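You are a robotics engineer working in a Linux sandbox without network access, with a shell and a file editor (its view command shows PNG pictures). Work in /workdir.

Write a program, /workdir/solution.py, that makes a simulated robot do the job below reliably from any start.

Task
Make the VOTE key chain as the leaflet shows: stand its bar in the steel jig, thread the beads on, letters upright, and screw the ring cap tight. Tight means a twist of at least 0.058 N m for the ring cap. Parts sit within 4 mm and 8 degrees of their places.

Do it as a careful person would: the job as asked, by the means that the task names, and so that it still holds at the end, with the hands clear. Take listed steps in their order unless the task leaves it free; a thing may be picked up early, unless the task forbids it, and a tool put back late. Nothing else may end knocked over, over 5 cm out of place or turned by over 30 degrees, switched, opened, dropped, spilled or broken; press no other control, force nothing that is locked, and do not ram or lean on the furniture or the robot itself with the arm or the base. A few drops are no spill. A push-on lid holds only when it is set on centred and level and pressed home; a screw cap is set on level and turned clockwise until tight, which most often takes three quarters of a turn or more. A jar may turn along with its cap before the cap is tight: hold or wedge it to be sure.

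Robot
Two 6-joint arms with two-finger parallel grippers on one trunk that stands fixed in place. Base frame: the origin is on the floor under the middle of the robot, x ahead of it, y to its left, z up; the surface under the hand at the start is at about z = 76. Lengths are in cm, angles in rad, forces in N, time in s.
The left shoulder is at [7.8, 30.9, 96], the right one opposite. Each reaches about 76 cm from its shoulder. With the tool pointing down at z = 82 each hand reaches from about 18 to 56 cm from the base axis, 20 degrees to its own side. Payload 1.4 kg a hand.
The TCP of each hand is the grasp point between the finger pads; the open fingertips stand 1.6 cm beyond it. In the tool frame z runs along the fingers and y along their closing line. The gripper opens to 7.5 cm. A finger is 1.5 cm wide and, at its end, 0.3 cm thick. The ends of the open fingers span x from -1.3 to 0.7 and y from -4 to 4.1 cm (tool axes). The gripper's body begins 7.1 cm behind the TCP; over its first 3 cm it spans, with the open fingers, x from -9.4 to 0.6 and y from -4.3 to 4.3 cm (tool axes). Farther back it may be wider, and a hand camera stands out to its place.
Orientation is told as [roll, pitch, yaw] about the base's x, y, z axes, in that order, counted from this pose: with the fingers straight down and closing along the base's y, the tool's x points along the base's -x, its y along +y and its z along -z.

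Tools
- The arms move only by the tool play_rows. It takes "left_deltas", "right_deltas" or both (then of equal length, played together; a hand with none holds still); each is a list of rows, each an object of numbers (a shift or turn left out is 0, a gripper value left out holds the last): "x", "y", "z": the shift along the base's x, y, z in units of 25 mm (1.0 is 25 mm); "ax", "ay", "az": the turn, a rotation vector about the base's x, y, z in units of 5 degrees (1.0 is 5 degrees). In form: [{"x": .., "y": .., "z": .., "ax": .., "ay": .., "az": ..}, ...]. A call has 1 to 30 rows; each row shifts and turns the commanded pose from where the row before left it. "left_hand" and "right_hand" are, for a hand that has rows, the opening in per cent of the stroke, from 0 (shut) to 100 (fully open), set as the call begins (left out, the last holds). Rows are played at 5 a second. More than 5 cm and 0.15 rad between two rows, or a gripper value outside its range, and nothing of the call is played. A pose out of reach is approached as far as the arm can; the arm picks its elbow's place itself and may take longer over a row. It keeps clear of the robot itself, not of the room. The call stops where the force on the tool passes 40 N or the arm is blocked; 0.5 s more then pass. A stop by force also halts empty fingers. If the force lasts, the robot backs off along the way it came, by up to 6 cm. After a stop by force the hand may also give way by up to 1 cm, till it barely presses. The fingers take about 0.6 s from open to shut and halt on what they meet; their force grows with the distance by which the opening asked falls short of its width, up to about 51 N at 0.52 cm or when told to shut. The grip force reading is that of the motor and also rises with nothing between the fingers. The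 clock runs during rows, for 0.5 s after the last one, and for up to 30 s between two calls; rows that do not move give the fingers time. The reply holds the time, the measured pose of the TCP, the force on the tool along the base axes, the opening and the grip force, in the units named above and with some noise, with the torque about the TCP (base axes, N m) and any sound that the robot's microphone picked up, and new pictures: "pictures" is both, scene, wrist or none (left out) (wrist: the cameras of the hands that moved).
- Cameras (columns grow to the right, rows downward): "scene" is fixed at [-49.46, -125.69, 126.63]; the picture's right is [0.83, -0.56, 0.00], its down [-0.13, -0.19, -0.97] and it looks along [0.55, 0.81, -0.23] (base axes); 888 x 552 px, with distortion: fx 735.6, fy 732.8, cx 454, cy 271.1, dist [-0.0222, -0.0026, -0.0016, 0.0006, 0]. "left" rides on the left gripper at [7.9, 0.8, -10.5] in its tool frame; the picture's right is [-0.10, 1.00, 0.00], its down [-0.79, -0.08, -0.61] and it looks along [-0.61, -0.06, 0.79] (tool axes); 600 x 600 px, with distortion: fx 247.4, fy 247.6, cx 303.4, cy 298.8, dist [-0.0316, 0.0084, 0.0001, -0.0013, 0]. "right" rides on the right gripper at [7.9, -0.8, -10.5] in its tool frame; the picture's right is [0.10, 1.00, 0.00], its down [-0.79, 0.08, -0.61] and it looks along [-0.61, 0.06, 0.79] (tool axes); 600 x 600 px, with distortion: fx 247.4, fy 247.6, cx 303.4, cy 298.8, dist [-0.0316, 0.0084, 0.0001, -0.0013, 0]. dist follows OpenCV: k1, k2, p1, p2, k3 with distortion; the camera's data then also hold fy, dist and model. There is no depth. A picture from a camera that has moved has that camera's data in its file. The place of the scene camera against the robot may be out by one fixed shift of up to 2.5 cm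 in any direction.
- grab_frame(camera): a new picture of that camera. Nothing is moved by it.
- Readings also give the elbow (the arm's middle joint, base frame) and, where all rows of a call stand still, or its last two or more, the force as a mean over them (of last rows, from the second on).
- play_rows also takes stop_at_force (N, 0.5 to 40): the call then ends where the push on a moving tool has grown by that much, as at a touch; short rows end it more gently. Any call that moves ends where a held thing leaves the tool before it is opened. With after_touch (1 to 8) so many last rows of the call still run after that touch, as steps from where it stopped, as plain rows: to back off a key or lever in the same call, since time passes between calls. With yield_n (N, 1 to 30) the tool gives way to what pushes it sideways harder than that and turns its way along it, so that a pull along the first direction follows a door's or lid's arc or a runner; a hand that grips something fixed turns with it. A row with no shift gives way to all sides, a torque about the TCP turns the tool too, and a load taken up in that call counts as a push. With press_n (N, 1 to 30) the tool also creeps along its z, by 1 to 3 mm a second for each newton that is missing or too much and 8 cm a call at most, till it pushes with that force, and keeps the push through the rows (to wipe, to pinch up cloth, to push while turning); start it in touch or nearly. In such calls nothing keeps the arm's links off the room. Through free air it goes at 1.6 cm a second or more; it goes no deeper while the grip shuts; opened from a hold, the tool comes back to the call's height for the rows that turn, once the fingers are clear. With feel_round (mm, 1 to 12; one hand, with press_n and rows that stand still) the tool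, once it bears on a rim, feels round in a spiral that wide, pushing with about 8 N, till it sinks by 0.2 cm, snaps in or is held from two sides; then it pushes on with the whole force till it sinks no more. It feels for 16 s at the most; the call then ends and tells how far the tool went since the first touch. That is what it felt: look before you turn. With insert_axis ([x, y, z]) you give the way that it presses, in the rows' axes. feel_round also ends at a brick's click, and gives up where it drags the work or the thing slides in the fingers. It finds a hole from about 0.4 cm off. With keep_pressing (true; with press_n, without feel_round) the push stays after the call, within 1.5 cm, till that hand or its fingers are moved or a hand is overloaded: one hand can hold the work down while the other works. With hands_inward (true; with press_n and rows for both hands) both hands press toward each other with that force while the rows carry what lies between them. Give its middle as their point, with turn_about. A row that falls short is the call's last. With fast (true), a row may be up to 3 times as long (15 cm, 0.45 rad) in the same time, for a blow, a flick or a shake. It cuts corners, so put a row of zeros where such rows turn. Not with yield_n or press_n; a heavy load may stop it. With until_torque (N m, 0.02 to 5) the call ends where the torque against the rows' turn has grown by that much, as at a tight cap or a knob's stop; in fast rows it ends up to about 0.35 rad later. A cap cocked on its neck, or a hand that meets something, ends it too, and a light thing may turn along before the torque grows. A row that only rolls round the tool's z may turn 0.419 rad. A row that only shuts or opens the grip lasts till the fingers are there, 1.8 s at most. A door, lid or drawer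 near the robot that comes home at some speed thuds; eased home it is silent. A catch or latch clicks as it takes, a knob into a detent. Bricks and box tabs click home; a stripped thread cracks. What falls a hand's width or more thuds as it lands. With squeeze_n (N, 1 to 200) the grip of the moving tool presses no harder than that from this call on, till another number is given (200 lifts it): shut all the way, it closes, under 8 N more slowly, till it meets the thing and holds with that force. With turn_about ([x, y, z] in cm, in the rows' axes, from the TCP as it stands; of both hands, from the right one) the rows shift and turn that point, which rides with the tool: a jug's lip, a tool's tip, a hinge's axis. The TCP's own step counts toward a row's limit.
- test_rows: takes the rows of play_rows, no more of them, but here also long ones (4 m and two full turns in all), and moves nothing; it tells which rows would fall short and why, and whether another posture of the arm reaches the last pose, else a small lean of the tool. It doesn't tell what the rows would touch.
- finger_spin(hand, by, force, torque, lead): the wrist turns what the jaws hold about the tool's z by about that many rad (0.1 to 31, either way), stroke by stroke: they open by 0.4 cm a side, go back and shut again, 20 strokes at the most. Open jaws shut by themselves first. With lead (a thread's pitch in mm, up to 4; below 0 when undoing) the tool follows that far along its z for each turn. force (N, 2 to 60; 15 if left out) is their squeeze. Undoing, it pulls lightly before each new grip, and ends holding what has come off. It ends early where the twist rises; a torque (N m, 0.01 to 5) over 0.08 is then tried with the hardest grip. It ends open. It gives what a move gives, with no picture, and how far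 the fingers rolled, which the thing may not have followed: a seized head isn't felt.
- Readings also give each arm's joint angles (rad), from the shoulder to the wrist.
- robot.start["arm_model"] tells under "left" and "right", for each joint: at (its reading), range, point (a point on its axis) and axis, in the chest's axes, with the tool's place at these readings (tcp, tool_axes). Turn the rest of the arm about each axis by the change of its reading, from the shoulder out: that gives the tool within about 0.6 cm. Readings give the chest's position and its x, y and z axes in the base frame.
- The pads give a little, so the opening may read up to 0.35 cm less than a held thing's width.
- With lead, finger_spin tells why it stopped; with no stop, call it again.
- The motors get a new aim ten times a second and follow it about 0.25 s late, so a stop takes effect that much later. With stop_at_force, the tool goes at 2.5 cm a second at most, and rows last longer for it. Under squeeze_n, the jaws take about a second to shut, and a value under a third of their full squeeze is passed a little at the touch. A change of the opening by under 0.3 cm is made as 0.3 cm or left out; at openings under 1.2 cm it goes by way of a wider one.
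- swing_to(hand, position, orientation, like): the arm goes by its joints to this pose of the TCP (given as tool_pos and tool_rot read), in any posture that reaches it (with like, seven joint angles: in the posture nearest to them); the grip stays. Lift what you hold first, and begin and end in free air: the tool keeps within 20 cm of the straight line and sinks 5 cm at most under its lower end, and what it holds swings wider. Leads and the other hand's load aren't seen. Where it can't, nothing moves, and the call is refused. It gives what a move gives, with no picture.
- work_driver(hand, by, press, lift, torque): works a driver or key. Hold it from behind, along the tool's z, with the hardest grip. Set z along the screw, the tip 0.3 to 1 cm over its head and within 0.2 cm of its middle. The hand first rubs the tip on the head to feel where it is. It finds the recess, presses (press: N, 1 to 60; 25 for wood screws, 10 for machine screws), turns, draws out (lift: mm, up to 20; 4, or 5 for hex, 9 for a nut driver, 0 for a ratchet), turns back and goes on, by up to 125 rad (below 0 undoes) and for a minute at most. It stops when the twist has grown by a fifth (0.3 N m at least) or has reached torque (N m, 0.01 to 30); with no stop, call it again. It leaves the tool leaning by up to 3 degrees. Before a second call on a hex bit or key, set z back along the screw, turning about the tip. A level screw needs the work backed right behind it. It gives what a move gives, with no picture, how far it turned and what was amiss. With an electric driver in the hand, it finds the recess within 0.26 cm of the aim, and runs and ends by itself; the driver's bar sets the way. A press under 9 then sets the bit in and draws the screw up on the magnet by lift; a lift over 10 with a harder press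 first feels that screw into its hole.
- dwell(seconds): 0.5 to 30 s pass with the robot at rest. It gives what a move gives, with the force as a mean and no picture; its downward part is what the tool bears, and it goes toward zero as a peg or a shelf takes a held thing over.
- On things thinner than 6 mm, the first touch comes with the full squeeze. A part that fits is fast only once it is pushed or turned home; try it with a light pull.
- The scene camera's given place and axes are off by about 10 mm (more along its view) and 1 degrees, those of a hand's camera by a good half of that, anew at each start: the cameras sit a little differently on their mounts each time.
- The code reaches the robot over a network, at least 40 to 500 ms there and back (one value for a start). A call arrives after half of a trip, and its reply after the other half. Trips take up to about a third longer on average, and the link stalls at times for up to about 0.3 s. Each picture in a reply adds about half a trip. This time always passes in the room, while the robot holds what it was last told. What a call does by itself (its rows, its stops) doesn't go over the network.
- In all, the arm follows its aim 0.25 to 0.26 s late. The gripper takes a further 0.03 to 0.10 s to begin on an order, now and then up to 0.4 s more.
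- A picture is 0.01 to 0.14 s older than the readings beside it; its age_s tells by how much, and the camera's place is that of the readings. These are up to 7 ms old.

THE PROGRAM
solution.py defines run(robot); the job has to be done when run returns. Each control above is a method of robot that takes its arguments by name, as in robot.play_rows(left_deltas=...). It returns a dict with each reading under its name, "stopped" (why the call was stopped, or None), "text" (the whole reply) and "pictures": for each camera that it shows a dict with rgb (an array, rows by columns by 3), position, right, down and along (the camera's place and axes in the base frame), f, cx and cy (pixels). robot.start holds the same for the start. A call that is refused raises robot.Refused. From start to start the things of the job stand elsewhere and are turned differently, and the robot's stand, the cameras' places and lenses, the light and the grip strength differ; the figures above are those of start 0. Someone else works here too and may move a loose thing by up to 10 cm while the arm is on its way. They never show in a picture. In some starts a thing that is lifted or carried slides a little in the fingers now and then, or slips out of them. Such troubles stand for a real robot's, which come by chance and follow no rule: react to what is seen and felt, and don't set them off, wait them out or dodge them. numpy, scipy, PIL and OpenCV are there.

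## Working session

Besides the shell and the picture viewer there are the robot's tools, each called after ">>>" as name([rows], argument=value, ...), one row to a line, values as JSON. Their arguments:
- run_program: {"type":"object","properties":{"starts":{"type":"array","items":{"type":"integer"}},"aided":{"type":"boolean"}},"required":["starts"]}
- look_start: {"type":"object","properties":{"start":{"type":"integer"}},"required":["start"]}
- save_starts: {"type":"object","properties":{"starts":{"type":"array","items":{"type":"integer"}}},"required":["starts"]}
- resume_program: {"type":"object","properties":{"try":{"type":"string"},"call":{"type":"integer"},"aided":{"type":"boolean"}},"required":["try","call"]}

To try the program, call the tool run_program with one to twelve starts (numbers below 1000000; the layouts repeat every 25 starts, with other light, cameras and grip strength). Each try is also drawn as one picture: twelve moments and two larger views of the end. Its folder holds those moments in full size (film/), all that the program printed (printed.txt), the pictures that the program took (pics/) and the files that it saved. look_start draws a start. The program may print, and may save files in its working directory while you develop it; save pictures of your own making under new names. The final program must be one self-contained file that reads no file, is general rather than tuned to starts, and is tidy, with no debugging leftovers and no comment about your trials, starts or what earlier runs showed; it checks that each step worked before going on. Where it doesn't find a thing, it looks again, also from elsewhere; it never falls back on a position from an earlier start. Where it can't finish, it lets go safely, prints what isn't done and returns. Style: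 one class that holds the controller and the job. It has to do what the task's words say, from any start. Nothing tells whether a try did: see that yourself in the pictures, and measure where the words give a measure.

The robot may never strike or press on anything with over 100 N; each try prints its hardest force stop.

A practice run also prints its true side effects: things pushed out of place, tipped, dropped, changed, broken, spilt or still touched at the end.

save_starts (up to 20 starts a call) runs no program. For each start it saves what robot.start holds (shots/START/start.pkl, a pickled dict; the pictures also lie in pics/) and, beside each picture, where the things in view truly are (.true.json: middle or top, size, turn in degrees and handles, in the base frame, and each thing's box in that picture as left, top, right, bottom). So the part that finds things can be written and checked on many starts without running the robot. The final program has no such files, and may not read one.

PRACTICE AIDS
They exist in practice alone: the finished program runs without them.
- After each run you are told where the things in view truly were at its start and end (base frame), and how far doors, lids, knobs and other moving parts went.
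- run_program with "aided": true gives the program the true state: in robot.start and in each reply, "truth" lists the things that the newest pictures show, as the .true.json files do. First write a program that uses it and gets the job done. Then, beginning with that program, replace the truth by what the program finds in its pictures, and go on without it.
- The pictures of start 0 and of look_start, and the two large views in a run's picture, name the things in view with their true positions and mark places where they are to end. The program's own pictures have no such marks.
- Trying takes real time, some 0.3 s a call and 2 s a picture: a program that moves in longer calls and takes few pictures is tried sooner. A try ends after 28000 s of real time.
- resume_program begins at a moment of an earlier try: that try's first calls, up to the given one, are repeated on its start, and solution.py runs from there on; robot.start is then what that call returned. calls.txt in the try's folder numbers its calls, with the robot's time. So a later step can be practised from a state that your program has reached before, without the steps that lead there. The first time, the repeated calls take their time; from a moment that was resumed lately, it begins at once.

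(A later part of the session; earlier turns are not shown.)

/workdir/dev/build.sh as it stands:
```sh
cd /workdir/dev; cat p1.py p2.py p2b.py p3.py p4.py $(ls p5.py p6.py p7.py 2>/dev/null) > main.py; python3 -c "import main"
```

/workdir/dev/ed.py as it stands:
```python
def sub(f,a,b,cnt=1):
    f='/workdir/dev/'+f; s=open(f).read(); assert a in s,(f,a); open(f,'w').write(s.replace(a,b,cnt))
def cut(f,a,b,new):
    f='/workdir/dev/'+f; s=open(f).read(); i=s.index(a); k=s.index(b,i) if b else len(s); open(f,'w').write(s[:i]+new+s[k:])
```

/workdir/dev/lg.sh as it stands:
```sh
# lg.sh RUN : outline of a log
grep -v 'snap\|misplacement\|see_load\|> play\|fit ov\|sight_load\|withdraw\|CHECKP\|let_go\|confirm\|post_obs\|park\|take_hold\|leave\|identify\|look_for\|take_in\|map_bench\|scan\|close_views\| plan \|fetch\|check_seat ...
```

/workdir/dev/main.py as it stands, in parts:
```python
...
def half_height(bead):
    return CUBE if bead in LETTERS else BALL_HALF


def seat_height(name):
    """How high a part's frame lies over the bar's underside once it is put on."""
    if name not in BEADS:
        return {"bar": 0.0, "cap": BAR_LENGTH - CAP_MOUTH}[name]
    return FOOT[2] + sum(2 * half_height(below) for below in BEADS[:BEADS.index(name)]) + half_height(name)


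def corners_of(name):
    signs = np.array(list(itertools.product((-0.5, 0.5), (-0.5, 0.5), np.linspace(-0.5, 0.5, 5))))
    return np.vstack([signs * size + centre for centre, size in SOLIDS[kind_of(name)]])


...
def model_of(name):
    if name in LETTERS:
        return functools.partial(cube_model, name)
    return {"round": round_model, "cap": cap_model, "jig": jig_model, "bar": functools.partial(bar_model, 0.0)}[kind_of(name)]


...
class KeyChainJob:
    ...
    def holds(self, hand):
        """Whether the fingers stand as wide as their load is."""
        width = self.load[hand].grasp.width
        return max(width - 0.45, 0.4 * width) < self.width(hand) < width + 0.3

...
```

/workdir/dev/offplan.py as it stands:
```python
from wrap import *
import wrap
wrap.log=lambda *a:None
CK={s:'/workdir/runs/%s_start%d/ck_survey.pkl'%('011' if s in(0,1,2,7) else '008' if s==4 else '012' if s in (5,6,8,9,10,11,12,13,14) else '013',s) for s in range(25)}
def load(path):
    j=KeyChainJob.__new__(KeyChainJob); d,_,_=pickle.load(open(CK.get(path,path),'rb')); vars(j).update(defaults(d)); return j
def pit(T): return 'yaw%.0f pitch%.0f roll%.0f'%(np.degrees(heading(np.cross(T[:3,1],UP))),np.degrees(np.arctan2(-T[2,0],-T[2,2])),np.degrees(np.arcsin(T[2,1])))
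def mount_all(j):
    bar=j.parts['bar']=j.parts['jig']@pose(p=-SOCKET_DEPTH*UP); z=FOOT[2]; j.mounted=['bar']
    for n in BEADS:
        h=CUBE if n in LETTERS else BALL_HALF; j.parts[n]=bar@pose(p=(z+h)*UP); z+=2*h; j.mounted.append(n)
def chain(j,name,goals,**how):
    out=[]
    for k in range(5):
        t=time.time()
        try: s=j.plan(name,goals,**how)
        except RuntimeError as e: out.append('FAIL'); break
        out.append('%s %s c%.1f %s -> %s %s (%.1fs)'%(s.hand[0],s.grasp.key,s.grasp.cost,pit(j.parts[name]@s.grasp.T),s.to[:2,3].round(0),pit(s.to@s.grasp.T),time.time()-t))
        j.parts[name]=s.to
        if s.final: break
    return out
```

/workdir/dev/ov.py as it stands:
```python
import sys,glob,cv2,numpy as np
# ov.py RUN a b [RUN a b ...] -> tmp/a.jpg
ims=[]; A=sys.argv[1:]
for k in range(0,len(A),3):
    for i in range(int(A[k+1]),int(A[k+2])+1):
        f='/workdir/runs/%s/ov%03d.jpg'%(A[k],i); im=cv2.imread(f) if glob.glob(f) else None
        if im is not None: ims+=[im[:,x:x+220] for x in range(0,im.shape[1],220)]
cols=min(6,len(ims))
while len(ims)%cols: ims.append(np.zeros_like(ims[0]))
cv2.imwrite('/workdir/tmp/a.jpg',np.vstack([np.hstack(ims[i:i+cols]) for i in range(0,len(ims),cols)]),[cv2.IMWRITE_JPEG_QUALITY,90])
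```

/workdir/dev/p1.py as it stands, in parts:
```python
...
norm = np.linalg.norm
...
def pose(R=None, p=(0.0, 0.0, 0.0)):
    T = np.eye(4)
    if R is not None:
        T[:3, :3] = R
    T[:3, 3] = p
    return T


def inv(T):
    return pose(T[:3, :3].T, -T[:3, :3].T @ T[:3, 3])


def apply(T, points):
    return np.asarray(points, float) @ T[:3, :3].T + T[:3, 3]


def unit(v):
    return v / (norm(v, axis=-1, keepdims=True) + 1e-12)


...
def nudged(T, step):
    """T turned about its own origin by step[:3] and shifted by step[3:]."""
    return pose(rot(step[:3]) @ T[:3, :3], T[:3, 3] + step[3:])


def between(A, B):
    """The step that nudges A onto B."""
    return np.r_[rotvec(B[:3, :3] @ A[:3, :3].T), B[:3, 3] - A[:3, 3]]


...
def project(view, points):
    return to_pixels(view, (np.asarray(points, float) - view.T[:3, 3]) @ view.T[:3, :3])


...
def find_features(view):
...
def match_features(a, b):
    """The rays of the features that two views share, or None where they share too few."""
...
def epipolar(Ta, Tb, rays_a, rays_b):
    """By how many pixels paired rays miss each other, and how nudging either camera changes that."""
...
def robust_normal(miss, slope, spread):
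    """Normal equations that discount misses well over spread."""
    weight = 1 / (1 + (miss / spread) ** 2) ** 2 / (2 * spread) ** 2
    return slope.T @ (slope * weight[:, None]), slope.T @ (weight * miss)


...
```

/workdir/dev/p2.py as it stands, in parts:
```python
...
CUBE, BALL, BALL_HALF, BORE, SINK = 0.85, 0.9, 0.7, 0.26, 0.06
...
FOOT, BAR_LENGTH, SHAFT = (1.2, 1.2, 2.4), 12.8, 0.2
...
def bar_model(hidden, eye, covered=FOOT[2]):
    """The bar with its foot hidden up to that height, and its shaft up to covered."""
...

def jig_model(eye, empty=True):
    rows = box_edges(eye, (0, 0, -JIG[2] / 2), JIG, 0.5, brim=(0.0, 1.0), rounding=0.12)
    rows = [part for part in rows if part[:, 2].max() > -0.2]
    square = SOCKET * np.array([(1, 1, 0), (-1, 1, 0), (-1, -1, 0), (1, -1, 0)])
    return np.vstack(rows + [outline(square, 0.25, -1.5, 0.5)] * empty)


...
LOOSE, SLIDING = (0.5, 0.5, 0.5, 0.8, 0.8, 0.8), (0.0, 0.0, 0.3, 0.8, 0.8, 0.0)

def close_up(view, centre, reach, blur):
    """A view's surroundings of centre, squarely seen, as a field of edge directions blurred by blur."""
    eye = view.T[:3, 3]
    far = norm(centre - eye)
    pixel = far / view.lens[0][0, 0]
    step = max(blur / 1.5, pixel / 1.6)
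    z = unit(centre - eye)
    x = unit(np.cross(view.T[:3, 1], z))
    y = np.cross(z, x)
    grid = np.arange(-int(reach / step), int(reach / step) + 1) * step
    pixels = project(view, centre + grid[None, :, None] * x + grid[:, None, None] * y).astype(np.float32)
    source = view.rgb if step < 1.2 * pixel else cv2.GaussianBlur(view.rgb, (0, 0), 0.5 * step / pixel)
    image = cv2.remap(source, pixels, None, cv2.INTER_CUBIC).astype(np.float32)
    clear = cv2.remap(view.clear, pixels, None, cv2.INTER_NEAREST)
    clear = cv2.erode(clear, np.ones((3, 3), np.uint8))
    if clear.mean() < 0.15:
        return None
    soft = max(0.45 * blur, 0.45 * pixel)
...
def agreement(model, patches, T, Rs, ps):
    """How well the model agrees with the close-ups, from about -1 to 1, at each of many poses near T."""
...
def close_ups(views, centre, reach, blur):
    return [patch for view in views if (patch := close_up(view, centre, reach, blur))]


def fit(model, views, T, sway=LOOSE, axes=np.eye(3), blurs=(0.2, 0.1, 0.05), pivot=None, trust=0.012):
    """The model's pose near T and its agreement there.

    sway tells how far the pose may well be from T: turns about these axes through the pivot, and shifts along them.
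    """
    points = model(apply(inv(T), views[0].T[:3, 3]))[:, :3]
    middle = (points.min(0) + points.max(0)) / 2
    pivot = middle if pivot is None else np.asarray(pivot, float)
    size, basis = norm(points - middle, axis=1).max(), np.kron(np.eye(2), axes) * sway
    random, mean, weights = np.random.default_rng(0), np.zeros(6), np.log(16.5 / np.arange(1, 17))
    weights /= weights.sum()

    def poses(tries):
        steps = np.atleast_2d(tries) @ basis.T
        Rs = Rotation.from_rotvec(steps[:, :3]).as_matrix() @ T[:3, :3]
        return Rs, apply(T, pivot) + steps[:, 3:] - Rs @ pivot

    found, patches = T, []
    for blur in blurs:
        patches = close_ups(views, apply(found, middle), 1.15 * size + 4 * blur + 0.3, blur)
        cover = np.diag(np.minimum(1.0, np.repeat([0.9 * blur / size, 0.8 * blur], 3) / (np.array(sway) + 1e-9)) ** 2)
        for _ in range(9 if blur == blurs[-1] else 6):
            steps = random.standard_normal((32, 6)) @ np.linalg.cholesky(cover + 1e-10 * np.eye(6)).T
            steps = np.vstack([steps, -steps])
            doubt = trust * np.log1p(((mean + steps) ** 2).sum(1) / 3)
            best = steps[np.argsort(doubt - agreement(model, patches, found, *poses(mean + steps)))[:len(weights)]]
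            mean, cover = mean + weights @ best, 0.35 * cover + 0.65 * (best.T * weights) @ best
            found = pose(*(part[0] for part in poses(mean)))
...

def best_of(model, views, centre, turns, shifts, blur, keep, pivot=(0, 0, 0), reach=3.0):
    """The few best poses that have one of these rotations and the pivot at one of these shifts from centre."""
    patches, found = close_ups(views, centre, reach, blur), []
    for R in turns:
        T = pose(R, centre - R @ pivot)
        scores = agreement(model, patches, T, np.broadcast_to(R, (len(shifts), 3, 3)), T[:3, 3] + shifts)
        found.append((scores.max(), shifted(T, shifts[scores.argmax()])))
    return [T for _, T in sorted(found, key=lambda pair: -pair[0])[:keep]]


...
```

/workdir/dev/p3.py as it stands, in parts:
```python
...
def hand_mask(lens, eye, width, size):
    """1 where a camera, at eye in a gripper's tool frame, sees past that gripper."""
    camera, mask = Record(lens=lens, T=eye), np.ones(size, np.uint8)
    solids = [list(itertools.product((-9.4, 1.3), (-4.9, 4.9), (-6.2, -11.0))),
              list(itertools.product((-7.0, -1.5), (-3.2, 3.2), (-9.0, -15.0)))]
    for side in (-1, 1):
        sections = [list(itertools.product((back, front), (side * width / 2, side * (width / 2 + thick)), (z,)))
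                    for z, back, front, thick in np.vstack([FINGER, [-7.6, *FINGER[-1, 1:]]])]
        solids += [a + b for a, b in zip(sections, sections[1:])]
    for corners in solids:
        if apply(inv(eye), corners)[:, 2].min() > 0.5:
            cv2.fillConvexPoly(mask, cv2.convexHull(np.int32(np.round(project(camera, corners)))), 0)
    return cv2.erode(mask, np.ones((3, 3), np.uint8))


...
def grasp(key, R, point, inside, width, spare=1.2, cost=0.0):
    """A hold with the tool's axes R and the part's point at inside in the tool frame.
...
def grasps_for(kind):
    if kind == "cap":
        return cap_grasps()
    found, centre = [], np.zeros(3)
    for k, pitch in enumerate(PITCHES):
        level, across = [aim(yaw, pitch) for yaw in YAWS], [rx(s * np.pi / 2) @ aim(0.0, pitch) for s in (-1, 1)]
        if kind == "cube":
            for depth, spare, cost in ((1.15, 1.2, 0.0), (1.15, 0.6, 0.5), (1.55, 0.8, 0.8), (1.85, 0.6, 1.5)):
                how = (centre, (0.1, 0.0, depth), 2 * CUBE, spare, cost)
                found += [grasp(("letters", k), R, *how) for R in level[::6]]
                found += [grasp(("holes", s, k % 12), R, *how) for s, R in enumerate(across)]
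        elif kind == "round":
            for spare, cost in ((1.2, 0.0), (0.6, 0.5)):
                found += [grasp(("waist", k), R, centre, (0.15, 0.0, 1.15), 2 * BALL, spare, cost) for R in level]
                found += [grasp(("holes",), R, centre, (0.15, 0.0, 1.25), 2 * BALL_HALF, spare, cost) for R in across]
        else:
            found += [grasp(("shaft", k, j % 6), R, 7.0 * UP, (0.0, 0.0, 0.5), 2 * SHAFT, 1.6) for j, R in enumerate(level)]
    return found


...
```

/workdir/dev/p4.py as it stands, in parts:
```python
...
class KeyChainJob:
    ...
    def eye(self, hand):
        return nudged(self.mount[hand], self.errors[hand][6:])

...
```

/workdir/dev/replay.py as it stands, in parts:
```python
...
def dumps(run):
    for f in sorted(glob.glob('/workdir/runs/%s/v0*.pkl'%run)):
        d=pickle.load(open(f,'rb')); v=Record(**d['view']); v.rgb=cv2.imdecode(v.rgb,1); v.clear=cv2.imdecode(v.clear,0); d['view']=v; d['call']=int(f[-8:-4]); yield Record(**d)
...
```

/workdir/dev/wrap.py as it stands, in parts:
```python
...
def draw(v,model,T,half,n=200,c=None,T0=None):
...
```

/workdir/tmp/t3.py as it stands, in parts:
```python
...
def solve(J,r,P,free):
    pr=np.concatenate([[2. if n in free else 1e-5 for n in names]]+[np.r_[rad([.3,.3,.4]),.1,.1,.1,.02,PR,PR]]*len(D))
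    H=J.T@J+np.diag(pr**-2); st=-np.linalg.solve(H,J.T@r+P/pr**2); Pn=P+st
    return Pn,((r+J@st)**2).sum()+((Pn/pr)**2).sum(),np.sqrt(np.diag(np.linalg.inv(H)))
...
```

```bash
cd /workdir; awk '$1>=215 && $1<=262' runs/019_start5/log.txt | cut -c1-230 | grep -v '>snap\|misplacement\|see_load\|sight_load' | sed 's/ c *[0-9.]*  */ /; s/| bar\[.*//' | head -75
```

```text
 215  383.6 > play r 9  p [ 41.58 -17.89  84.39] F [ 3.5  2.  -0.1] M [-0.03 -0.02 -0.01] w 2.46 0.2  
 217  383.6 check_seated T ({hand=right},{hand=left})
 217  383.6 CHECKPOINT thread4_217 call 217
 217  383.6 TRUTH jig[ 44.6 -14.7  77.1] y44.0 t0 err[-0.  0.  0.] dyaw-0 tilt0 
 217  383.6 square_up T
 217  383.6 TRUTH jig[ 44.6 -14.7  77.1] y44.0 t0 err[-0.  0.  0.] dyaw-0 tilt0 
 217  383.6 thread O
 217  383.6 fetch O list8 92.45
 217  383.6 plan O list8 92.45 {('right', ('letters', 8)), ('right', ('letters', 14)), ('right', ('letters', 34)), ('right', ('letters', 9)), ('right', ('letters', 29)), ('right', ('letters', 40)), ('right', ('letters'
 217  383.6 = plan {key=(right,(letters,21)) grasp={key=(letters,21) opening=2.90 cost=0.00} to=[[ 44.24 -13.25  85.1 ] z[-0. -0.  1.]] final=True}
 217  383.6 pick O right {key=(letters,21) opening=2.90 cost=0.00}
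 217  383.6 park left
 218  388.9 > play l 20  p [32.1  41.55 97.61] F [1.8 1.  0.1] M [0.   0.02 0.08] w 2.67 0.0  
 219  393.1 > play r 17 {'right_hand': 38.67} p [37.73  1.57 82.22] F [-0.1 -0.3  2.3] M [-0.04  0.02 -0.01] w 2.86 0.0  
 220  393.1 confirm O ({hand=right})
 220  393.1 fit ov114 cube_model('O',) r s=0.56 turn [1.2  0.46 1.28] shift [-0.09 -0.06 -0.02]
 220  393.1 truth O[38.9  1.9 76.8] y-83.0 t90 err[-1.2  0.1  1. ] dyaw-0 tilt90 
 221  394.2 > play r 2  p [37.78  1.45 81.48] F [0.1 0.9 2.3] M [ 0.    0.01 -0.06] w 2.86 0.1  
 221  394.2 take_hold O right {key=(letters,21) opening=2.90 cost=0.00}
 222  395.4 > play r 3  p [37.71  1.46 79.51] F [-1.7 -1.5  2.2] M [-0.02  0.02 -0.04] w 2.86 0.1  
 223  395.4 confirm O ({hand=right})
 223  395.4 fit ov115 cube_model('O',) r s=0.43 turn [ 2.44  0.11 -6.06] shift [-0.    0.16 -0.06]
 223  395.4 truth O[38.9  1.9 76.8] y-83.0 t90 err[-1.3  1.6  0.5] dyaw-7 tilt90 
 224  397.7 > play r 8  p [37.96  2.17 77.32] F [-0.7 -2.2  1.3] M [-0.06  0.    0.03] w 2.86 0.0  
 225  399.2 > play r 1 {'squeeze_n': 25.0, 'right_hand': 0.0} p [38.    2.19 77.36] F [0.3 0.6 1.5] M [-0.01  0.01 -0.02] w 1.67 25.2  
 226  401.2 > play r 7  p [37.97  2.09 80.41] F [ 2.7  1.8 -3.4] M [0.04 0.   0.02] w 1.67 24.9  
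 227  401.2 fit ov116 cube_model('O',) r s=0.44 turn [ 0.55 -5.9   1.08] shift [-0.   -0.1  -0.09]
 227  401.2 fit ov117 cube_model('O',) r s=0.29 turn [-0.3  10.72  0.18] shift [ 0.03 -0.03  0.09]
 227  401.2 truth O[38.8  1.9 79.8] y-139.0 t90 err[-0.8 -0.   0.1] dyaw-39 tilt96 
 227  401.2 = fetch (right,[[ 44.24 -13.25  85.1 ] z[-0. -0.  1.]])
 227  401.2 feed right [[ 44.24 -13.25  90.45] z[-0. -0.  1.]] [[ 44.24 -13.25  85.1 ] z[-0. -0.  1.]] {} 1.10 0.60 0.10
 228  407.4 > play r 26  p [ 44.19 -14.35  93.59] F [ 0.1 -0.7  1.8] M [-0.02 -0.01  0.01] w 1.67 25.1  
 228  407.4 post_observer right [ 44.24 -13.25  90.1 ] ([[ 43.58 -12.78  92.07] z[ 0.35 -0.32 -0.88]],[[ 43.58 -12.78  93.37] z[ 0.35 -0.32 -0.88]],[[ 43.58 -12.78  86.02] z[ 0.35 -0.32 -0.88]])
 229  411.2 > play l 15  p [ 40.45   2.71 101.41] F [-2.8  0.6  0.1] M [0.01 0.07 0.02] w 2.67 0.1  
 230  412.8 > play r 5  p [ 44.28 -14.38  92.2 ] F [-0.1  1.6  1.1] M [-0.01 -0.03 -0.03] w 1.67 24.9  
 231  412.8 fit ov118 cube_model('O',) r s=0.69 turn [1.39 2.07 0.07] shift [-0.22  0.01  0.01]
 231  412.8 fit ov119 cube_model('O',) r s=0.59 turn [-2.17 -3.26 -0.27] shift [-0.14 -0.03 -0.  ]
 231  412.8 truth O[ 44.2 -15.1  91.3] y134.0 t6 err[ 0.1 -0.3  2.1] dyaw-0 tilt2 
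 231  412.8 fit ov120 bar_model(2.4,) r s=0.29 turn [-0.01  0.   -0.07] shift [-0.01 -0.02  0.  ]
 232  412.8 fit ov121 bar_model(2.4,) l s=0.78 turn [-0.01  0.04  0.01] shift [ 0.03 -0.02  0.07]
 232  412.8 fit ov122 cube_model('O',) l s=0.22 turn [0. 0. 0.] shift [-0.07  0.01 -0.56]
 232  412.8 fit ov123 cube_model('O',) rl s=0.51 turn [-0.12 -0.14 -0.07] shift [ 0.    0.   -0.01]
 232  412.8 fit ov124 cube_model('O',) rl s=0.48 turn [-0.8  -1.05 -0.  ] shift [ 0.02 -0.   -0.01]
 232  412.8 truth O[ 44.2 -15.1  91.3] y134.0 t6 err[-0.4 -0.  -3.6] dyaw-0 tilt2 
 233  415.2 > play r 7  p [ 44.57 -14.09  92.37] F [0.1 0.5 1.4] M [0.05 0.04 0.04] w 1.67 25.0  
 234  415.2 fit ov125 cube_model('O',) r s=0.70 turn [-0.05  0.14  0.18] shift [0.02 0.01 0.01]
 234  415.2 fit ov126 cube_model('O',) r s=0.69 turn [1.2  1.45 0.18] shift [0.01 0.03 0.08]
 234  415.2 truth O[ 44.6 -14.9  91.4] y135.0 t8 err[-1.1  0.8 -2.7] dyaw-1 tilt1 
 234  415.2 fit ov127 bar_model(2.4,) r s=0.26 turn [-0.07  0.   -0.81] shift [ 0.11  0.39 -0.01]
 235  415.2 fit ov128 bar_model(2.4,) l s=0.78 turn [-0.01  0.05  0.02] shift [ 0.03 -0.01  0.06]
 235  415.2 fit ov129 cube_model('O',) l s=0.16 turn [0. 0. 0.] shift [-0.01 -0.   -0.12]
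 236  417.3 > play r 6  p [ 44.6  -13.92  92.38] F [-1.2 -2.8  1.1] M [0.03 0.03 0.01] w 1.67 25.0  
 237  417.3 fit ov130 cube_model('O',) r s=0.69 turn [ 0.06 -0.03  0.03] shift [-0.01 -0.02  0.01]
 237  417.3 fit ov131 cube_model('O',) r s=0.68 turn [0.91 0.97 0.15] shift [-0.01  0.    0.09]
 237  417.3 truth O[ 44.6 -14.8  91.4] y134.0 t8 err[-2.  -2.6 -2.4] dyaw0 tilt0 
 237  417.3 fit ov132 bar_model(2.4,) r s=0.22 turn [-0.    0.   -0.05] shift [0.02 0.1  0.  ]
 237  417.3 recover
 237  417.3 withdraw right
 238  419.9 > play r 9  p [ 44.55 -14.28  96.21] F [ 0.4  1.  -1.8] M [ 0.03 -0.04 -0.02] w 1.67 25.2  
 238  419.9 survey
 238  419.9 scan
```

```bash
cd /workdir; python3 dev/ov.py 019_start13 347 356 019_start5 114 123
```

```text
(no output)
```

View /workdir/tmp/a.jpg

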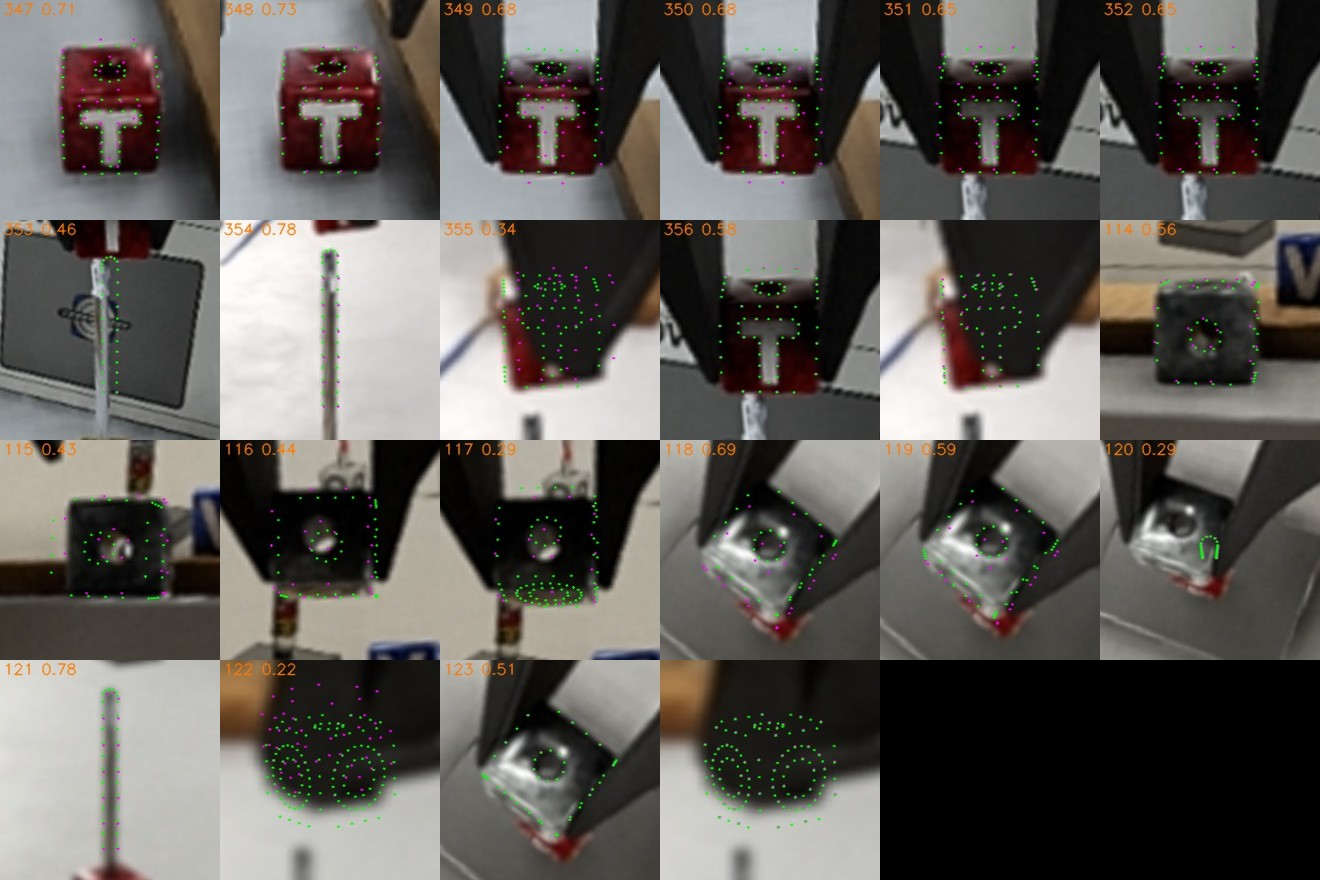

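```bash
cd /workdir; for r in 019_start2 019_start5; do echo == $r; grep -n -A22 ' square_up E' runs/$r/log.txt | cut -c1-260 | grep -v '>snap\|see_load' | sed 's/ c *[0-9.]*  */ /' | head -30; grep -B14 ' square_up E' runs/$r/log.txt | cut -c1-330 | sed 's/ c *[0-9.]*  */ /' | tail -14; done; grep -h 'truth bar' runs/019_start*/log.txt | cut -c1-140 | awk 'NR%4==0' | head -20
```

```text
== 019_start2
947: 687 1648.9 square_up E
948- 688 1652.7 > play r 6 {'right_hand': 38.67} p [ 47.79 -18.55  86.11] F [-0.2  0.8  2.8] M [ 0.    0.05 -0.07] w 2.96 0.0  
949- 688 1652.7 take_hold E right {key=(letters,29) opening=2.90 cost=0.00}
950- 689 1654.5 > play r 4  p [ 48.03 -18.6   83.36] F [-0.1 -0.1  2.2] M [ 0.    0.03 -0.05] w 2.96 0.1  
952- 690 1654.5 confirm E ({hand=right})
953- 690 1654.5 fit ov214 cube_model('E',) r s=0.51 turn [ 0.17  1.   -3.16] shift [-0.09  0.14  0.06]
954- 690 1654.5 truth E[ 48.1 -18.1  81.4] y14.0 t0 err[-0.6 -0.8  1.1] dyaw0 tilt0 | bar[ 48.2 -18.1  83.2] y-78.0 t0 err[-0.7 -2.2 -0. ] dyaw0 tilt0
955- 691 1657.6 > play r 7  p [ 47.94 -18.3   81.5 ] F [-1.2 -0.5  1.7] M [-0.03  0.02  0.01] w 2.96 0.0  
956- 692 1659.8 > play r 6  p [ 47.85 -18.3   81.47] F [-0.8  0.6  1.1] M [-0.01  0.09  0.  ] w 2.96 0.0  
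957- 693 1661.5 > play r 1 {'squeeze_n': 25.0, 'right_hand': 0.0} p [ 47.93 -18.26  81.44] F [-3.3 -0.1  0.7] M [ 0.01  0.01 -0.01] w 1.66 22.3  
958- 694 1662.7 > play r 1  p [ 47.99 -18.21  81.52] F [-2.4 -0.3  0.7] M [0.02 0.06 0.06] w 1.66 22.3  
959- 694 1662.7 leave right False
960- 694 1662.7 let_go right [[ 49.06 -17.88  81.45] z[-0.  0.  1.]]
961- 695 1664.0 > play r 1 {'right_hand': 34.67} p [ 47.98 -18.17  81.52] F [-0.9 -1.   0.2] M [0.01 0.   0.03] w 2.66 0.0  
962- 695 1664.0 withdraw right
963- 696 1666.6 > play r 8  p [ 45.49 -18.83  84.18] F [ 4.   2.3 -2.3] M [ 0.04 -0.05  0.03] w 2.66 0.1  
965- 697 1666.6 check_seated E ({hand=right})
966- 697 1666.6 park right
967- 698 1670.7 > play r 11  p [ 29.44 -41.86  96.4 ] F [ 1.5 -0.3 -0.6] M [-0.05 -0.04 -0.02] w 2.66 0.0  
968- 699 1672.7 > play l 5  p [ 48.64 -17.94  89.43] F [-5.3  4.   0.2] M [ 0.01  0.04 -0.04] w 7.5 0.0  
 681 1635.5 truth E[ 48.2 -18.1  91.2] y13.0 t5 err[-1.3 -1.7 -0.2] dyaw-1 tilt0 | bar[ 48.2 -18.1  83.2] y-77.0 t0 err[-0.7 -2.2 -0. ] dyaw-1 tilt0
 682 1640.2 > play r 10  p [ 47.95 -18.11  89.61] F [ 1.3 -0.8  1.9] M [-0.01  0.08  0.04] w 1.66 21.8  
 683 1645.2 > play r 20  p [ 47.9  -18.14  81.97] F [ 0.  -0.1  1.5] M [-0.04  0.05  0.01] w 1.66 22.1  
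 683 1645.2 leave right True
 683 1645.2 let_go right [[ 49.06 -17.88  81.45] z[-0. -0.  1.]]
 684 1646.3 > play r 1 {'right_hand': 34.67} p [ 47.94 -18.2   81.96] F [-1.   0.5  1.3] M [ 0.01  0.01 -0.01] w 2.66 0.1  
 684 1646.3 withdraw right
 685 1648.9 > play r 8  p [ 44.1  -19.09  81.89] F [ 3.8  1.1 -0.3] M [0.   0.   0.07] w 2.66 0.1  
 686 1648.9 >snap right
 687 1648.9 >snap left
 687 1648.9 check_seated E ({hand=right},{hand=left})
 687 1648.9 CHECKPOINT thread3_687 call 687
 687 1648.9 TRUTH jig[ 48.2 -18.1  77.1] y-167.0 t0 err[-0.7 -2.2  0. ] dyaw-1 tilt0 | bar[ 48.2 -18.1  83.2] y-78.0 t0 err[-0.7 -2.2 -0. ] dyaw0 tilt0 | first round[ 48.2 -18.2  79.9] y-56.0 t180 err[-0.7 -1.2 -0. ] dyaw-37 tilt0 | E[ 48.1 -18.1  81.4] y14.0 t0 err[ 0.3 -2.2  0.5] dyaw3 tilt0
 687 1648.9 square_up E
== 019_start5
372: 170  299.4 square_up E
373- 170  299.4 park left
374- 171  304.5 > play l 20  p [32.31 41.53 97.58] F [-2.  -1.2 -2.1] M [-0.02 -0.05 -0.01] w 2.67 0.1  
375- 172  320.5 > play r 25 {'right_hand': 38.67} p [ 44.2  -14.2   86.97] F [-2.9 -2.1 -0.4] M [0.05 0.03 0.  ] w 2.97 0.0  
376- 172  320.5 take_hold E right {key=(letters,29) opening=2.90 cost=0.00}
377- 173  321.8 > play r 4  p [ 44.02 -14.51  84.52] F [-0.9 -0.1  1.1] M [-0.01  0.06 -0.03] w 2.97 0.0  
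379- 174  321.8 confirm E ({hand=right})
380- 174  321.8 fit ov81 cube_model('E',) r s=0.58 turn [-1.38  0.09  2.35] shift [-0.05 -0.02  0.13]
381- 174  321.8 truth E[ 44.6 -14.7  81.4] y42.0 t0 err[-0.5 -0.1  1.8] dyaw-1 tilt0 | bar[ 44.6 -14.7  83.2] y-136.0 t0 err[-0.  0.  0.] dyaw-0 tilt0
382- 175  324.0 > play r 7  p [ 44.22 -14.36  82.57] F [-0.3 -0.4  1.6] M [ 0.02  0.02 -0.04] w 2.97 0.1  
383- 176  325.6 > play r 5  p [ 44.17 -14.39  82.42] F [0.6 0.4 1.2] M [-0.03  0.01  0.02] w 2.97 0.0  
384- 177  327.0 > play r 1 {'squeeze_n': 25.0, 'right_hand': 0.0} p [ 44.11 -14.41  82.3 ] F [-0.6  0.3 -0.2] M [ 0.   -0.01  0.  ] w 1.65 25.6  
385- 178  327.8 > play r 1  p [ 44.2  -14.52  82.29] F [2.9 4.  0.6] M [-0.05 -0.04 -0.04] w 1.65 25.7  
386- 178  327.8 leave right False
387- 178  327.8 let_go right [[ 44.24 -13.25  81.45] z[-0. -0.  1.]]
388- 179  328.7 > play r 1 {'right_hand': 34.67} p [ 44.14 -14.44  82.26] F [-0.4 -0.3  0.6] M [ 0.   -0.01  0.01] w 2.67 0.0  
389- 179  328.7 withdraw right
390- 180  330.9 > play r 8  p [ 41.28 -11.56  82.06] F [ 3.1  2.4 -0.6] M [0.02 0.04 0.04] w 2.67 0.1  
392- 181  330.9 check_seated E ({hand=right})
393- 182  333.9 > play r 10  p [ 48.7  -18.61  88.32] F [ 0.3 -0.3  1.4] M [-0.06  0.   -0.05] w 2.67 0.0  
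 164  288.8 fit ov80 cube_model('E',) l s=0.19 turn [0. 0. 0.] shift [ 0.  0. -0.]
 165  291.7 > play r 10  p [ 44.85 -14.84  89.86] F [ 0.5 -0.8  0.9] M [-0.02  0.06  0.05] w 1.67 24.5  
 166  296.2 > play r 20  p [ 44.9  -14.85  82.24] F [ 0.3 -0.6  1.7] M [-0.02  0.08  0.01] w 1.67 24.1  
 166  296.2 leave right True
 166  296.2 let_go right [[ 44.24 -13.25  81.45] z[-0. -0.  1.]]
 167  297.0 > play r 1 {'right_hand': 34.67} p [ 44.94 -14.81  82.27] F [-0.9 -0.8  1.1] M [ 0.02 -0.02  0.01] w 2.67 0.0  
 167  297.0 withdraw right
 168  299.4 > play r 9  p [ 43.01 -16.83  85.02] F [ 2.3  1.7 -1.8] M [-0.02 -0.02 -0.08] w 2.67 0.0  
 169  299.4 >snap right
 170  299.4 >snap left
 170  299.4 check_seated E ({hand=right},{hand=left})
 170  299.4 CHECKPOINT thread3_170 call 170
 170  299.4 TRUTH jig[ 44.6 -14.7  77.1] y44.0 t0 err[-0.  0.  0.] dyaw-0 tilt0 | bar[ 44.6 -14.7  83.2] y-136.0 t0 err[-0.  0.  0.] dyaw-0 tilt0 | first round[ 44.6 -14.7  79.9] y-161.0 t0 err[-0.  0. -0.] dyaw25 tilt0 | E[ 44.6 -14.7  81.4] y42.0 t0 err[-0.   0.   0.5] dyaw-3 tilt0
 170  299.4 square_up E
  77  147.1 c 55.0           truth bar[44.1 -6.8 85.4] y-83.0 t2 err[-0.6  0.1 -1.5] dyaw2 tilt0 | 
  83  151.8 c 56.3           truth bar[44.5 -6.7 85.3] y-82.0 t2 err[-1.6 -1.3 -0.8] dyaw1 tilt1 | 
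  66  136.2 c 47.0           truth bar[48.6  6.2 83.2] y-90.0 t0 err[-0.4 -1.9  0.1] dyaw1 tilt0 | 
  78  155.0 c 48.6           truth bar[46.9 -9.  85.3] y-76.0 t1 err[ 1.7  0.7 -0. ] dyaw1 tilt0 | 
  84  160.8 c 50.0           truth bar[46.9 -8.7 85.3] y-76.0 t1 err[ 0.3 -0.4  0.8] dyaw1 tilt0 | 
  77  185.0 c 78.1           truth bar[ 48.2 -18.1  85.3] y-78.0 t3 err[-0.7 -0.5 -0.3] dyaw0 tilt0 | 
  83  192.8 c 79.2           truth bar[ 48.4 -18.   85.3] y-78.0 t3 err[-1.8 -0.9 -0.6] dyaw0 tilt0 | 
  66  129.3 c 51.8           truth bar[48.6 -3.8 83.2] y-90.0 t0 err[-1.3 -0.8 -0.3] dyaw-2 tilt0 | 
  78  146.8 c 53.1           truth bar[ 44.6 -14.8  85.4] y-135.0 t1 err[-1.7  0.8  0.9] dyaw-1 tilt0 | 
  84  151.7 c 54.4           truth bar[ 44.7 -14.8  85.3] y-135.0 t1 err[-1.   1.8  0.7] dyaw-1 tilt1 | 
```

```bash
cd /workdir; cat dev/ed.py
cp -r dev tmp/dev_ctx6
cat > /tmp/e1.py <<'EOF'
from ed import *
# ---- p2: track, stack model
sub('p2.py','''def jig_model(eye, empty=True):''','''def stack_model(beads, covered, eye):
    """The bar's upper end and, counting for less, the beads near it: pairs of model and pose on the bar."""
    rows = [bar_model(FOOT[2], eye, covered)]
    for model, T in beads:
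        part = model(apply(inv(T), eye))
        rows.append(np.c_[apply(T, part[:, :3]), part[:, 3:6] @ T[:3, :3].T, 0.3 * part[:, 6:]])
    return np.vstack(rows)


def jig_model(eye, empty=True):''')
sub('p2.py','''def close_up(view, centre, reach, blur):''','''def sight_axes(view, place):
    """The directions to the right, downward and away, as a view shows a place."""
    away = unit(place - view.T[:3, 3])
    right = unit(np.cross(view.T[:3, 1], away))
    return np.array([right, np.cross(away, right), away])


def extent(model, view, T):
    """The middle and the radius of a model, in its own frame."""
    points = model(apply(inv(T), view.T[:3, 3]))[:, :3]
    middle = (points.min(0) + points.max(0)) / 2
    return middle, norm(points - middle, axis=1).max()


def close_up(view, centre, reach, blur):''')
sub('p2.py','''    z = unit(centre - eye)
    x = unit(np.cross(view.T[:3, 1], z))
    y = np.cross(z, x)
''','''    x, y, z = sight_axes(view, centre)
''')
cut('p2.py','def fit(model, views, T,','    random, mean, weights =','''def fit(model, views, T, sway=LOOSE, blurs=(0.2, 0.1, 0.05), trust=0.012):
    """The model's pose near T and its agreement there; sway tells how far it may well be turned and shifted from T."""
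    pivot, size = extent(model, views[0], T)
''')
sub('p2.py',"steps = np.atleast_2d(tries) @ basis.T","steps = np.atleast_2d(tries) * sway")
sub('p2.py',"apply(found, middle), 1.15","apply(found, pivot), 1.15")
sub('p2.py','''def best_of(model,''','''def track(model, view, T, shifts, turn=(0.0, 0.0, 0.0), pivot=(0.0, 0.0, 0.0)):
    """The model's best pose within two shifts and a turn about the pivot, either way from T, and its agreement there."""
    middle, size = extent(model, view, T)
    best = np.zeros(3)
    for blur, line in ((0.1, np.linspace(-1, 1, 25)), (0.05, np.linspace(-0.12, 0.12, 13))):
        tries = best + np.array(list(itertools.product(line, line, line[::3] if any(turn) else [0.0])))
        Rs = Rotation.from_rotvec(np.outer(tries[:, 2], turn)).as_matrix() @ T[:3, :3]
        ps = apply(T, pivot) + tries[:, :2] @ shifts - Rs @ pivot
        scores = agreement(model, close_ups([view], apply(T, middle), 1.15 * size + 1.3, blur), T, Rs, ps)
        k = np.argmax(scores - 0.1 * (tries ** 2).sum(1) - 0.03 * (np.abs(tries[:, 2]) > 1e-6))
        best = tries[k]
    return pose(Rs[k], ps[k]), scores[k]


def best_of(model,''')
# ---- p3
sub('p3.py','''    """1 where a camera, at eye in a gripper's tool frame, sees past that gripper."""''','''    """1 where a camera, at eye in a gripper's tool frame, sees past that gripper to what it holds."""''')
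sub('p3.py','''    for side in (-1, 1):
        sections =''','''    for side in (-1, 1) if abs(eye[1, 3]) < 3 else (np.sign(eye[1, 3]),):
        sections =''')
sub('p3.py','(0.15, 0.0, 1.15), 2 * BALL,','(0.15, 0.0, 1.2), 2 * BALL,')
EOF
./py /tmp/e1.py && bash dev/build.sh; grep -n "axes=\|pivot=\|trust=" dev/p*.py
```

```text
def sub(f,a,b,cnt=1):
    f='/workdir/dev/'+f; s=open(f).read(); assert a in s,(f,a); open(f,'w').write(s.replace(a,b,cnt))
def cut(f,a,b,new):
    f='/workdir/dev/'+f; s=open(f).read(); i=s.index(a); k=s.index(b,i) if b else len(s); open(f,'w').write(s[:i]+new+s[k:])
dev/p2.py:242:    return Record(field=field, clear=clear, eye=eye, axes=np.array([x, y, z]), focal=far / step,
dev/p2.py:271:def fit(model, views, T, sway=LOOSE, blurs=(0.2, 0.1, 0.05), trust=0.012):
dev/p2.py:296:def track(model, view, T, shifts, turn=(0.0, 0.0, 0.0), pivot=(0.0, 0.0, 0.0)):
dev/p2.py:310:def best_of(model, views, centre, turns, shifts, blur, keep, pivot=(0, 0, 0), reach=3.0):
dev/p5.py:151:        T, score = fit(model, views, known, turns[kind] + (0.13, 0.13, 0.13), known[:3, :3], trust=0.03)
dev/p6.py:101:        look = functools.partial(fit, model_of(load.name), views, tool @ load.T, axes=tool[:3, :3], pivot=load.grasp.point)
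dev/p6.py:102:        T, score = look(sway=turn + (0.08, 0.06, 0.08), blurs=(0.1, 0.05), trust=0.03)
dev/p6.py:103:        slid, slid_score = look(sway=(turn[0], 0.2, turn[2], 0.3, 0.06, 0.3), trust=0.03)
dev/p7.py:38:            seen, score = fit(model_of(load.name), [side], held, (0.0, 0.0, 0.0, 0.0, 0.0, 0.15), depth, (0.15, 0.08), trust=0.03)
dev/p7.py:83:                T, score = best_fit(model, views, options, sway=(0.01, 0.01, 0.12, 0.12, 0.12, 0.15), trust=0.03)
```

```bash
cd /workdir; cat > /tmp/t2.py <<'EOF'
from replay import *
def locate(j,view,spreads=(8,5,3,2,1.2,0.8,0.5,0.5)):
    view.features=find_features(view); T0=view.T
    pairs=[(k.T,*s) for k in j.views if (s:=match_features(view,k))]
    T=T0; noise=np.r_[rad([0.3]*3),[0.25]*3]
    for sp in spreads:
        H,g=np.diag(noise**-2),between(T0,T)/noise**2
        for K,a,b in pairs:
            m,sl=epipolar(T,K,a,b); bl,pu=robust_normal(m,sl[:,:6],sp); H+=bl; g+=pu
        T=nudged(T,-np.linalg.solve(H,g))
    return T
def past(view,points):
    v=Record(**vars(view)); v.clear=view.clear.copy()
    cv2.fillConvexPoly(v.clear,cv2.convexHull(np.int32(np.round(project(view,points)))),0); return v
def tip(d):
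    beads=[(model_of(n),inv(d.parts['bar'])@d.parts[n]) for n in d.mounted[1:] if seat_height(n)>BAR_LENGTH-5]
    covered=max([BAR_LENGTH-5]+[seat_height(n)+half_height(n) for n in d.mounted[1:]])
    return Record(model=functools.partial(stack_model,beads,covered),T=d.parts['bar'],point=BAR_LENGTH*UP)
ims=[]
for run in sys.argv[1:]:
  last=None;cnt=collections.Counter()
  for d in dumps(run):
    v=d.view; h=v.hand if d.load[v.hand] else OTHER[v.hand]; l=d.load[h]
    if l is None: continue
    key=(l.name,l.grasp.key,v.hand,l.seat is None); cnt[key]+=1
    if cnt[key]>3: continue
    out='%s %4d %s %-11s'%(run[4:],d.call,v.hand[0],l.name); held=d.tools[h]@l.T; t=time.time()
    if v.hand==h:
        held=d.tools[h]@inv(l.grasp.T); ax=sight_axes(v,apply(held,l.grasp.point))
        T,s=track(model_of(l.name),v,held,np.array([0.2*ax[0],0.7*ax[1]]))
        out+=' load s%.2f %s'%(s,(ax@(T[:3,3]-held[:3,3])*10)[:2].round(1)); held=T
        if cnt[key]==1: ims.append(W.draw(v,model_of(l.name),T,2.2,200))
    if l.seat is not None:
        m=Record(model=jig_model,T=d.parts['jig'],point=np.zeros(3)) if l.name=='bar' else tip(d)
        ax=sight_axes(v,apply(m.T,m.point)); T,s=track(m.model,past(v,apply(held,corners_of(l.name))),m.T,0.6*ax[:2])
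        out+=' mark s%.2f %s slope %.0f'%(s,(ax@(T[:3,3]-m.T[:3,3])*10)[:2].round(1),-np.degrees(np.arcsin(ax[2,2])))
        if cnt[key]==1: ims.append(W.draw(v,m.model,T,3.5 if l.name!='bar' else 5,200,apply(m.T,m.point)-1.5*UP))
    print(out,'%.2fs'%(time.time()-t))
ims=ims[:56]
while len(ims)%8: ims.append(ims[0]*0)
cv2.imwrite('/workdir/tmp/a.jpg',np.vstack([np.hstack(ims[i:i+8]) for i in range(0,len(ims),8)])[:,:,::-1],[1,90])
EOF
./py /tmp/t2.py 019_start1 019_start5 019_start13
```

```text
start1   73 r bar         load s0.36 [1.4 0.2] 0.08s
start1   77 r bar         load s0.33 [ 1.4 -1. ] mark s0.52 [ 0.  -0.7] slope 47 0.09s
start1   78 l bar         mark s0.66 [-0.1  0.5] slope 18 0.02s
start1   80 r bar         load s0.35 [ 1.2 -0.1] mark s0.52 [ 0.4 -0.4] slope 48 0.08s
start1   81 l bar         mark s0.66 [0.1 0.4] slope 18 0.02s
start1   83 r bar         load s0.34 [ 1.1 -0.1] mark s0.52 [-0.4 -0. ] slope 48 0.08s
start1   84 l bar         mark s0.63 [-0.1  0.5] slope 18 0.02s
start1  104 r first round load s0.43 [ 1.2 -0.3] 0.01s
start1  108 r first round load s0.47 [ 1.5 -0.4] mark s0.55 [-0.7 -0.1] slope 16 0.02s
start1  109 l first round mark s0.81 [0.4 0.8] slope 18 0.01s
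start1  111 r first round load s0.43 [1.6 0. ] mark s0.58 [0.2 1. ] slope 18 0.01s
start1  112 l first round mark s0.81 [0.4 0.7] slope 18 0.01s
start1  114 r first round load s0.39 [1.9 0.2] mark s0.55 [0.9 1.2] slope 19 0.01s
start1  115 l first round mark s0.80 [0.3 0.7] slope 18 0.01s
start1  447 r first round load s0.44 [1.2 0.1] 0.01s
start1  451 r first round load s0.51 [ 1.3 -0. ] mark s0.64 [-0.4  0.2] slope 11 0.02s
start1  452 l first round mark s0.82 [ 0.2 -0.3] slope 17 0.01s
start1  454 r first round load s0.56 [1.2 0.3] mark s0.56 [-0.1 -0.4] slope 16 0.02s
start1  455 l first round mark s0.82 [0.2 0.1] slope 17 0.01s
start1  457 r first round load s0.51 [1.3 0. ] mark s0.57 [ 1. -0.] slope 18 0.01s
start1  458 l first round mark s0.81 [ 0.3 -0.4] slope 17 0.01s
start1  479 r E           load s0.44 [0.7 0.7] 0.01s
start1  484 r E           load s0.37 [-0.8 -0.4] mark s0.96 [ 2.2 -6. ] slope 87 0.02s
start1  584 r E           load s0.37 [-0.9 -0.3] mark s0.92 [-0.2 -6.7] slope 86 0.02s
start1  585 l E           mark s0.67 [-0.2  1.5] slope 5 0.01s
start1  587 r E           load s0.30 [-0.8 -0.7] mark s1.37 [ 6.5 -6.7] slope 84 0.02s
start1  588 l E           mark s0.67 [-0.2  1.6] slope 5 0.01s
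start1  960 r E           load s0.39 [-1.1  0. ] 0.01s
start5   73 r bar         load s0.45 [-0.4  2.8] 0.06s
start5   77 r bar         load s0.36 [0.1 2.6] mark s0.63 [-0.8 -0.4] slope 46 0.08s
start5   78 l bar         mark s0.55 [1.1 0.5] slope 17 0.02s
start5   80 r bar         load s0.38 [-0.2  2.5] mark s0.61 [-1.1 -0.2] slope 46 0.06s
start5   81 l bar         mark s0.54 [1.1 0.5] slope 17 0.02s
start5   83 r bar         load s0.38 [-0.2  2.6] mark s0.61 [0.4 0. ] slope 46 0.06s
start5   84 l bar         mark s0.55 [1.  0.5] slope 17 0.02s
start5  103 r first round load s0.45 [ 0.2 -1.3] 0.01s
start5  107 r first round load s0.48 [-0.7 -1. ] mark s0.68 [1.4 1.3] slope 16 0.02s
start5  108 l first round mark s0.61 [5.2 1.5] slope 18 0.01s
start5  110 r first round load s0.40 [-0.5 -0.6] mark s0.71 [-0.6  0.9] slope 15 0.01s
start5  111 l first round mark s0.59 [5.2 1.5] slope 18 0.01s
start5  126 l E           load s0.44 [-0.6 -0.9] 0.01s
start5  130 l E           load s0.32 [-0.6 -0.6] 0.01s
start5  150 r E           load s0.40 [ 0.5 -0.3] 0.01s
start5  154 r E           load s0.53 [ 0.2 -0.4] mark s0.68 [0.3 1.2] slope 16 0.02s
start5  155 l E           mark s0.73 [ 1.6 -0.4] slope 29 0.01s
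start5  157 r E           load s0.55 [ 0.2 -0.3] mark s0.66 [1.3 0.4] slope 17 0.02s
start5  158 l E           mark s0.73 [ 1.6 -0.2] slope 29 0.01s
start5  160 r E           load s0.55 [ 0.2 -0.3] mark s0.64 [-0.2  0.4] slope 16 0.02s
start5  161 l E           mark s0.78 [ 1.5 -0.4] slope 29 0.01s
start5  197 r T           load s0.62 [-0.5  0.3] 0.01s
start5  201 r T           load s0.63 [-0.4  0.4] mark s0.66 [1.3 1.5] slope 26 0.02s
start5  202 l T           mark s0.68 [ 0.9 -1.9] slope 17 0.01s
start5  204 r T           load s0.64 [-0.4 -0. ] mark s0.61 [-0.2 -0.9] slope 28 0.02s
start5  205 l T           mark s0.71 [1.5 1. ] slope 17 0.01s
start5  207 r T           load s0.63 [-0.4  0.1] mark s0.63 [0.8 0.1] slope 29 0.02s
start5  208 l T           mark s0.72 [1.5 0.4] slope 17 0.01s
start5  227 r O           load s0.33 [-0.6 -2.5] 0.01s
start5  231 r O           load s0.56 [ 0.2 -1. ] mark s0.00 [0. 0.] slope 85 0.02s
start5  232 l O           mark s0.79 [0.4 0.8] slope 17 0.01s
start5  234 r O           load s0.60 [ 0.  -1.2] mark s0.00 [0. 0.] slope 85 0.01s
start5  235 l O           mark s0.78 [0.4 0.6] slope 17 0.01s
start5  237 r O           load s0.58 [ 0.2 -1.2] mark s0.00 [0. 0.] slope 86 0.01s
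start5  345 l O           mark s0.79 [2.5 0.9] slope 17 0.01s
start13   73 r bar         load s0.47 [0.7 1.6] 0.05s
start13   77 r bar         load s0.41 [0.7 1. ] mark s0.56 [ 0.6 -0.4] slope 41 0.06s
start13   78 l bar         mark s0.42 [-0.4  0.6] slope 18 0.02s
start13   80 r bar         load s0.37 [0.7 1.2] mark s0.53 [1.1 0.8] slope 41 0.06s
start13   81 l bar         mark s0.42 [-0.7  0.7] slope 18 0.01s
start13   83 r bar         load s0.42 [0.7 1.3] mark s0.55 [ 0.2 -0.5] slope 41 0.07s
start13   84 l bar         mark s0.45 [-1.1  0.9] slope 18 0.01s
start13  188 l first round load s0.42 [0.5 0.3] 0.01s
start13  192 l first round load s0.40 [ 0.2 -0. ] 0.01s
start13  212 r first round load s0.53 [-0.  -1.3] 0.01s
start13  216 r first round load s0.56 [ 0.2 -2.5] mark s0.52 [-0.8  1. ] slope 22 0.02s
start13  217 l first round mark s0.78 [0.4 0.6] slope 18 0.01s
start13  219 r first round load s0.67 [ 0.3 -2.6] mark s0.55 [0.2 0.2] slope 23 0.01s
start13  220 l first round mark s0.77 [0.3 0.6] slope 18 0.01s
start13  222 r first round load s0.67 [ 0.4 -2.8] mark s0.59 [-0.3 -0.5] slope 22 0.01s
start13  223 l first round mark s0.75 [0.3 0.4] slope 18 0.01s
start13  714 r E           load s0.53 [ 0.7 -0.6] 0.01s
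start13  718 r E           load s0.51 [ 0.5 -0.9] mark s0.52 [2.2 0.6] slope 27 0.02s
start13  719 l E           mark s0.77 [-0.7  0.3] slope 19 0.01s
start13  721 r E           load s0.51 [ 0.1 -0.9] mark s0.63 [-1.4  0.4] slope 29 0.02s
start13  722 l E           mark s0.78 [-0.7  0.4] slope 19 0.01s
start13  725 r E           load s0.50 [ 0.5 -1.2] mark s0.60 [1.5 0.7] slope 30 0.02s
start13  726 l E           mark s0.78 [-0.5  0.2] slope 19 0.01s
start13  753 r T           load s0.56 [0.8 2.5] 0.01s
start13  757 r T           load s0.51 [0.3 2.1] mark s0.54 [ 3.  -0.6] slope 31 0.02s
start13  758 l T           mark s0.78 [0.5 0.6] slope 19 0.01s
start13  760 r T           load s0.51 [0.2 2.1] mark s0.53 [ 1.9 -0.2] slope 31 0.02s
start13  761 l T           mark s0.78 [0.4 0.4] slope 19 0.01s
start13  763 r T           load s0.54 [0.3 2.2] mark s0.56 [0.3 0. ] slope 32 0.02s
start13  764 l T           mark s0.77 [0.4 0.5] slope 19 0.01s
start13  973 r T           load s0.57 [0.7 2.1] 0.01s
```

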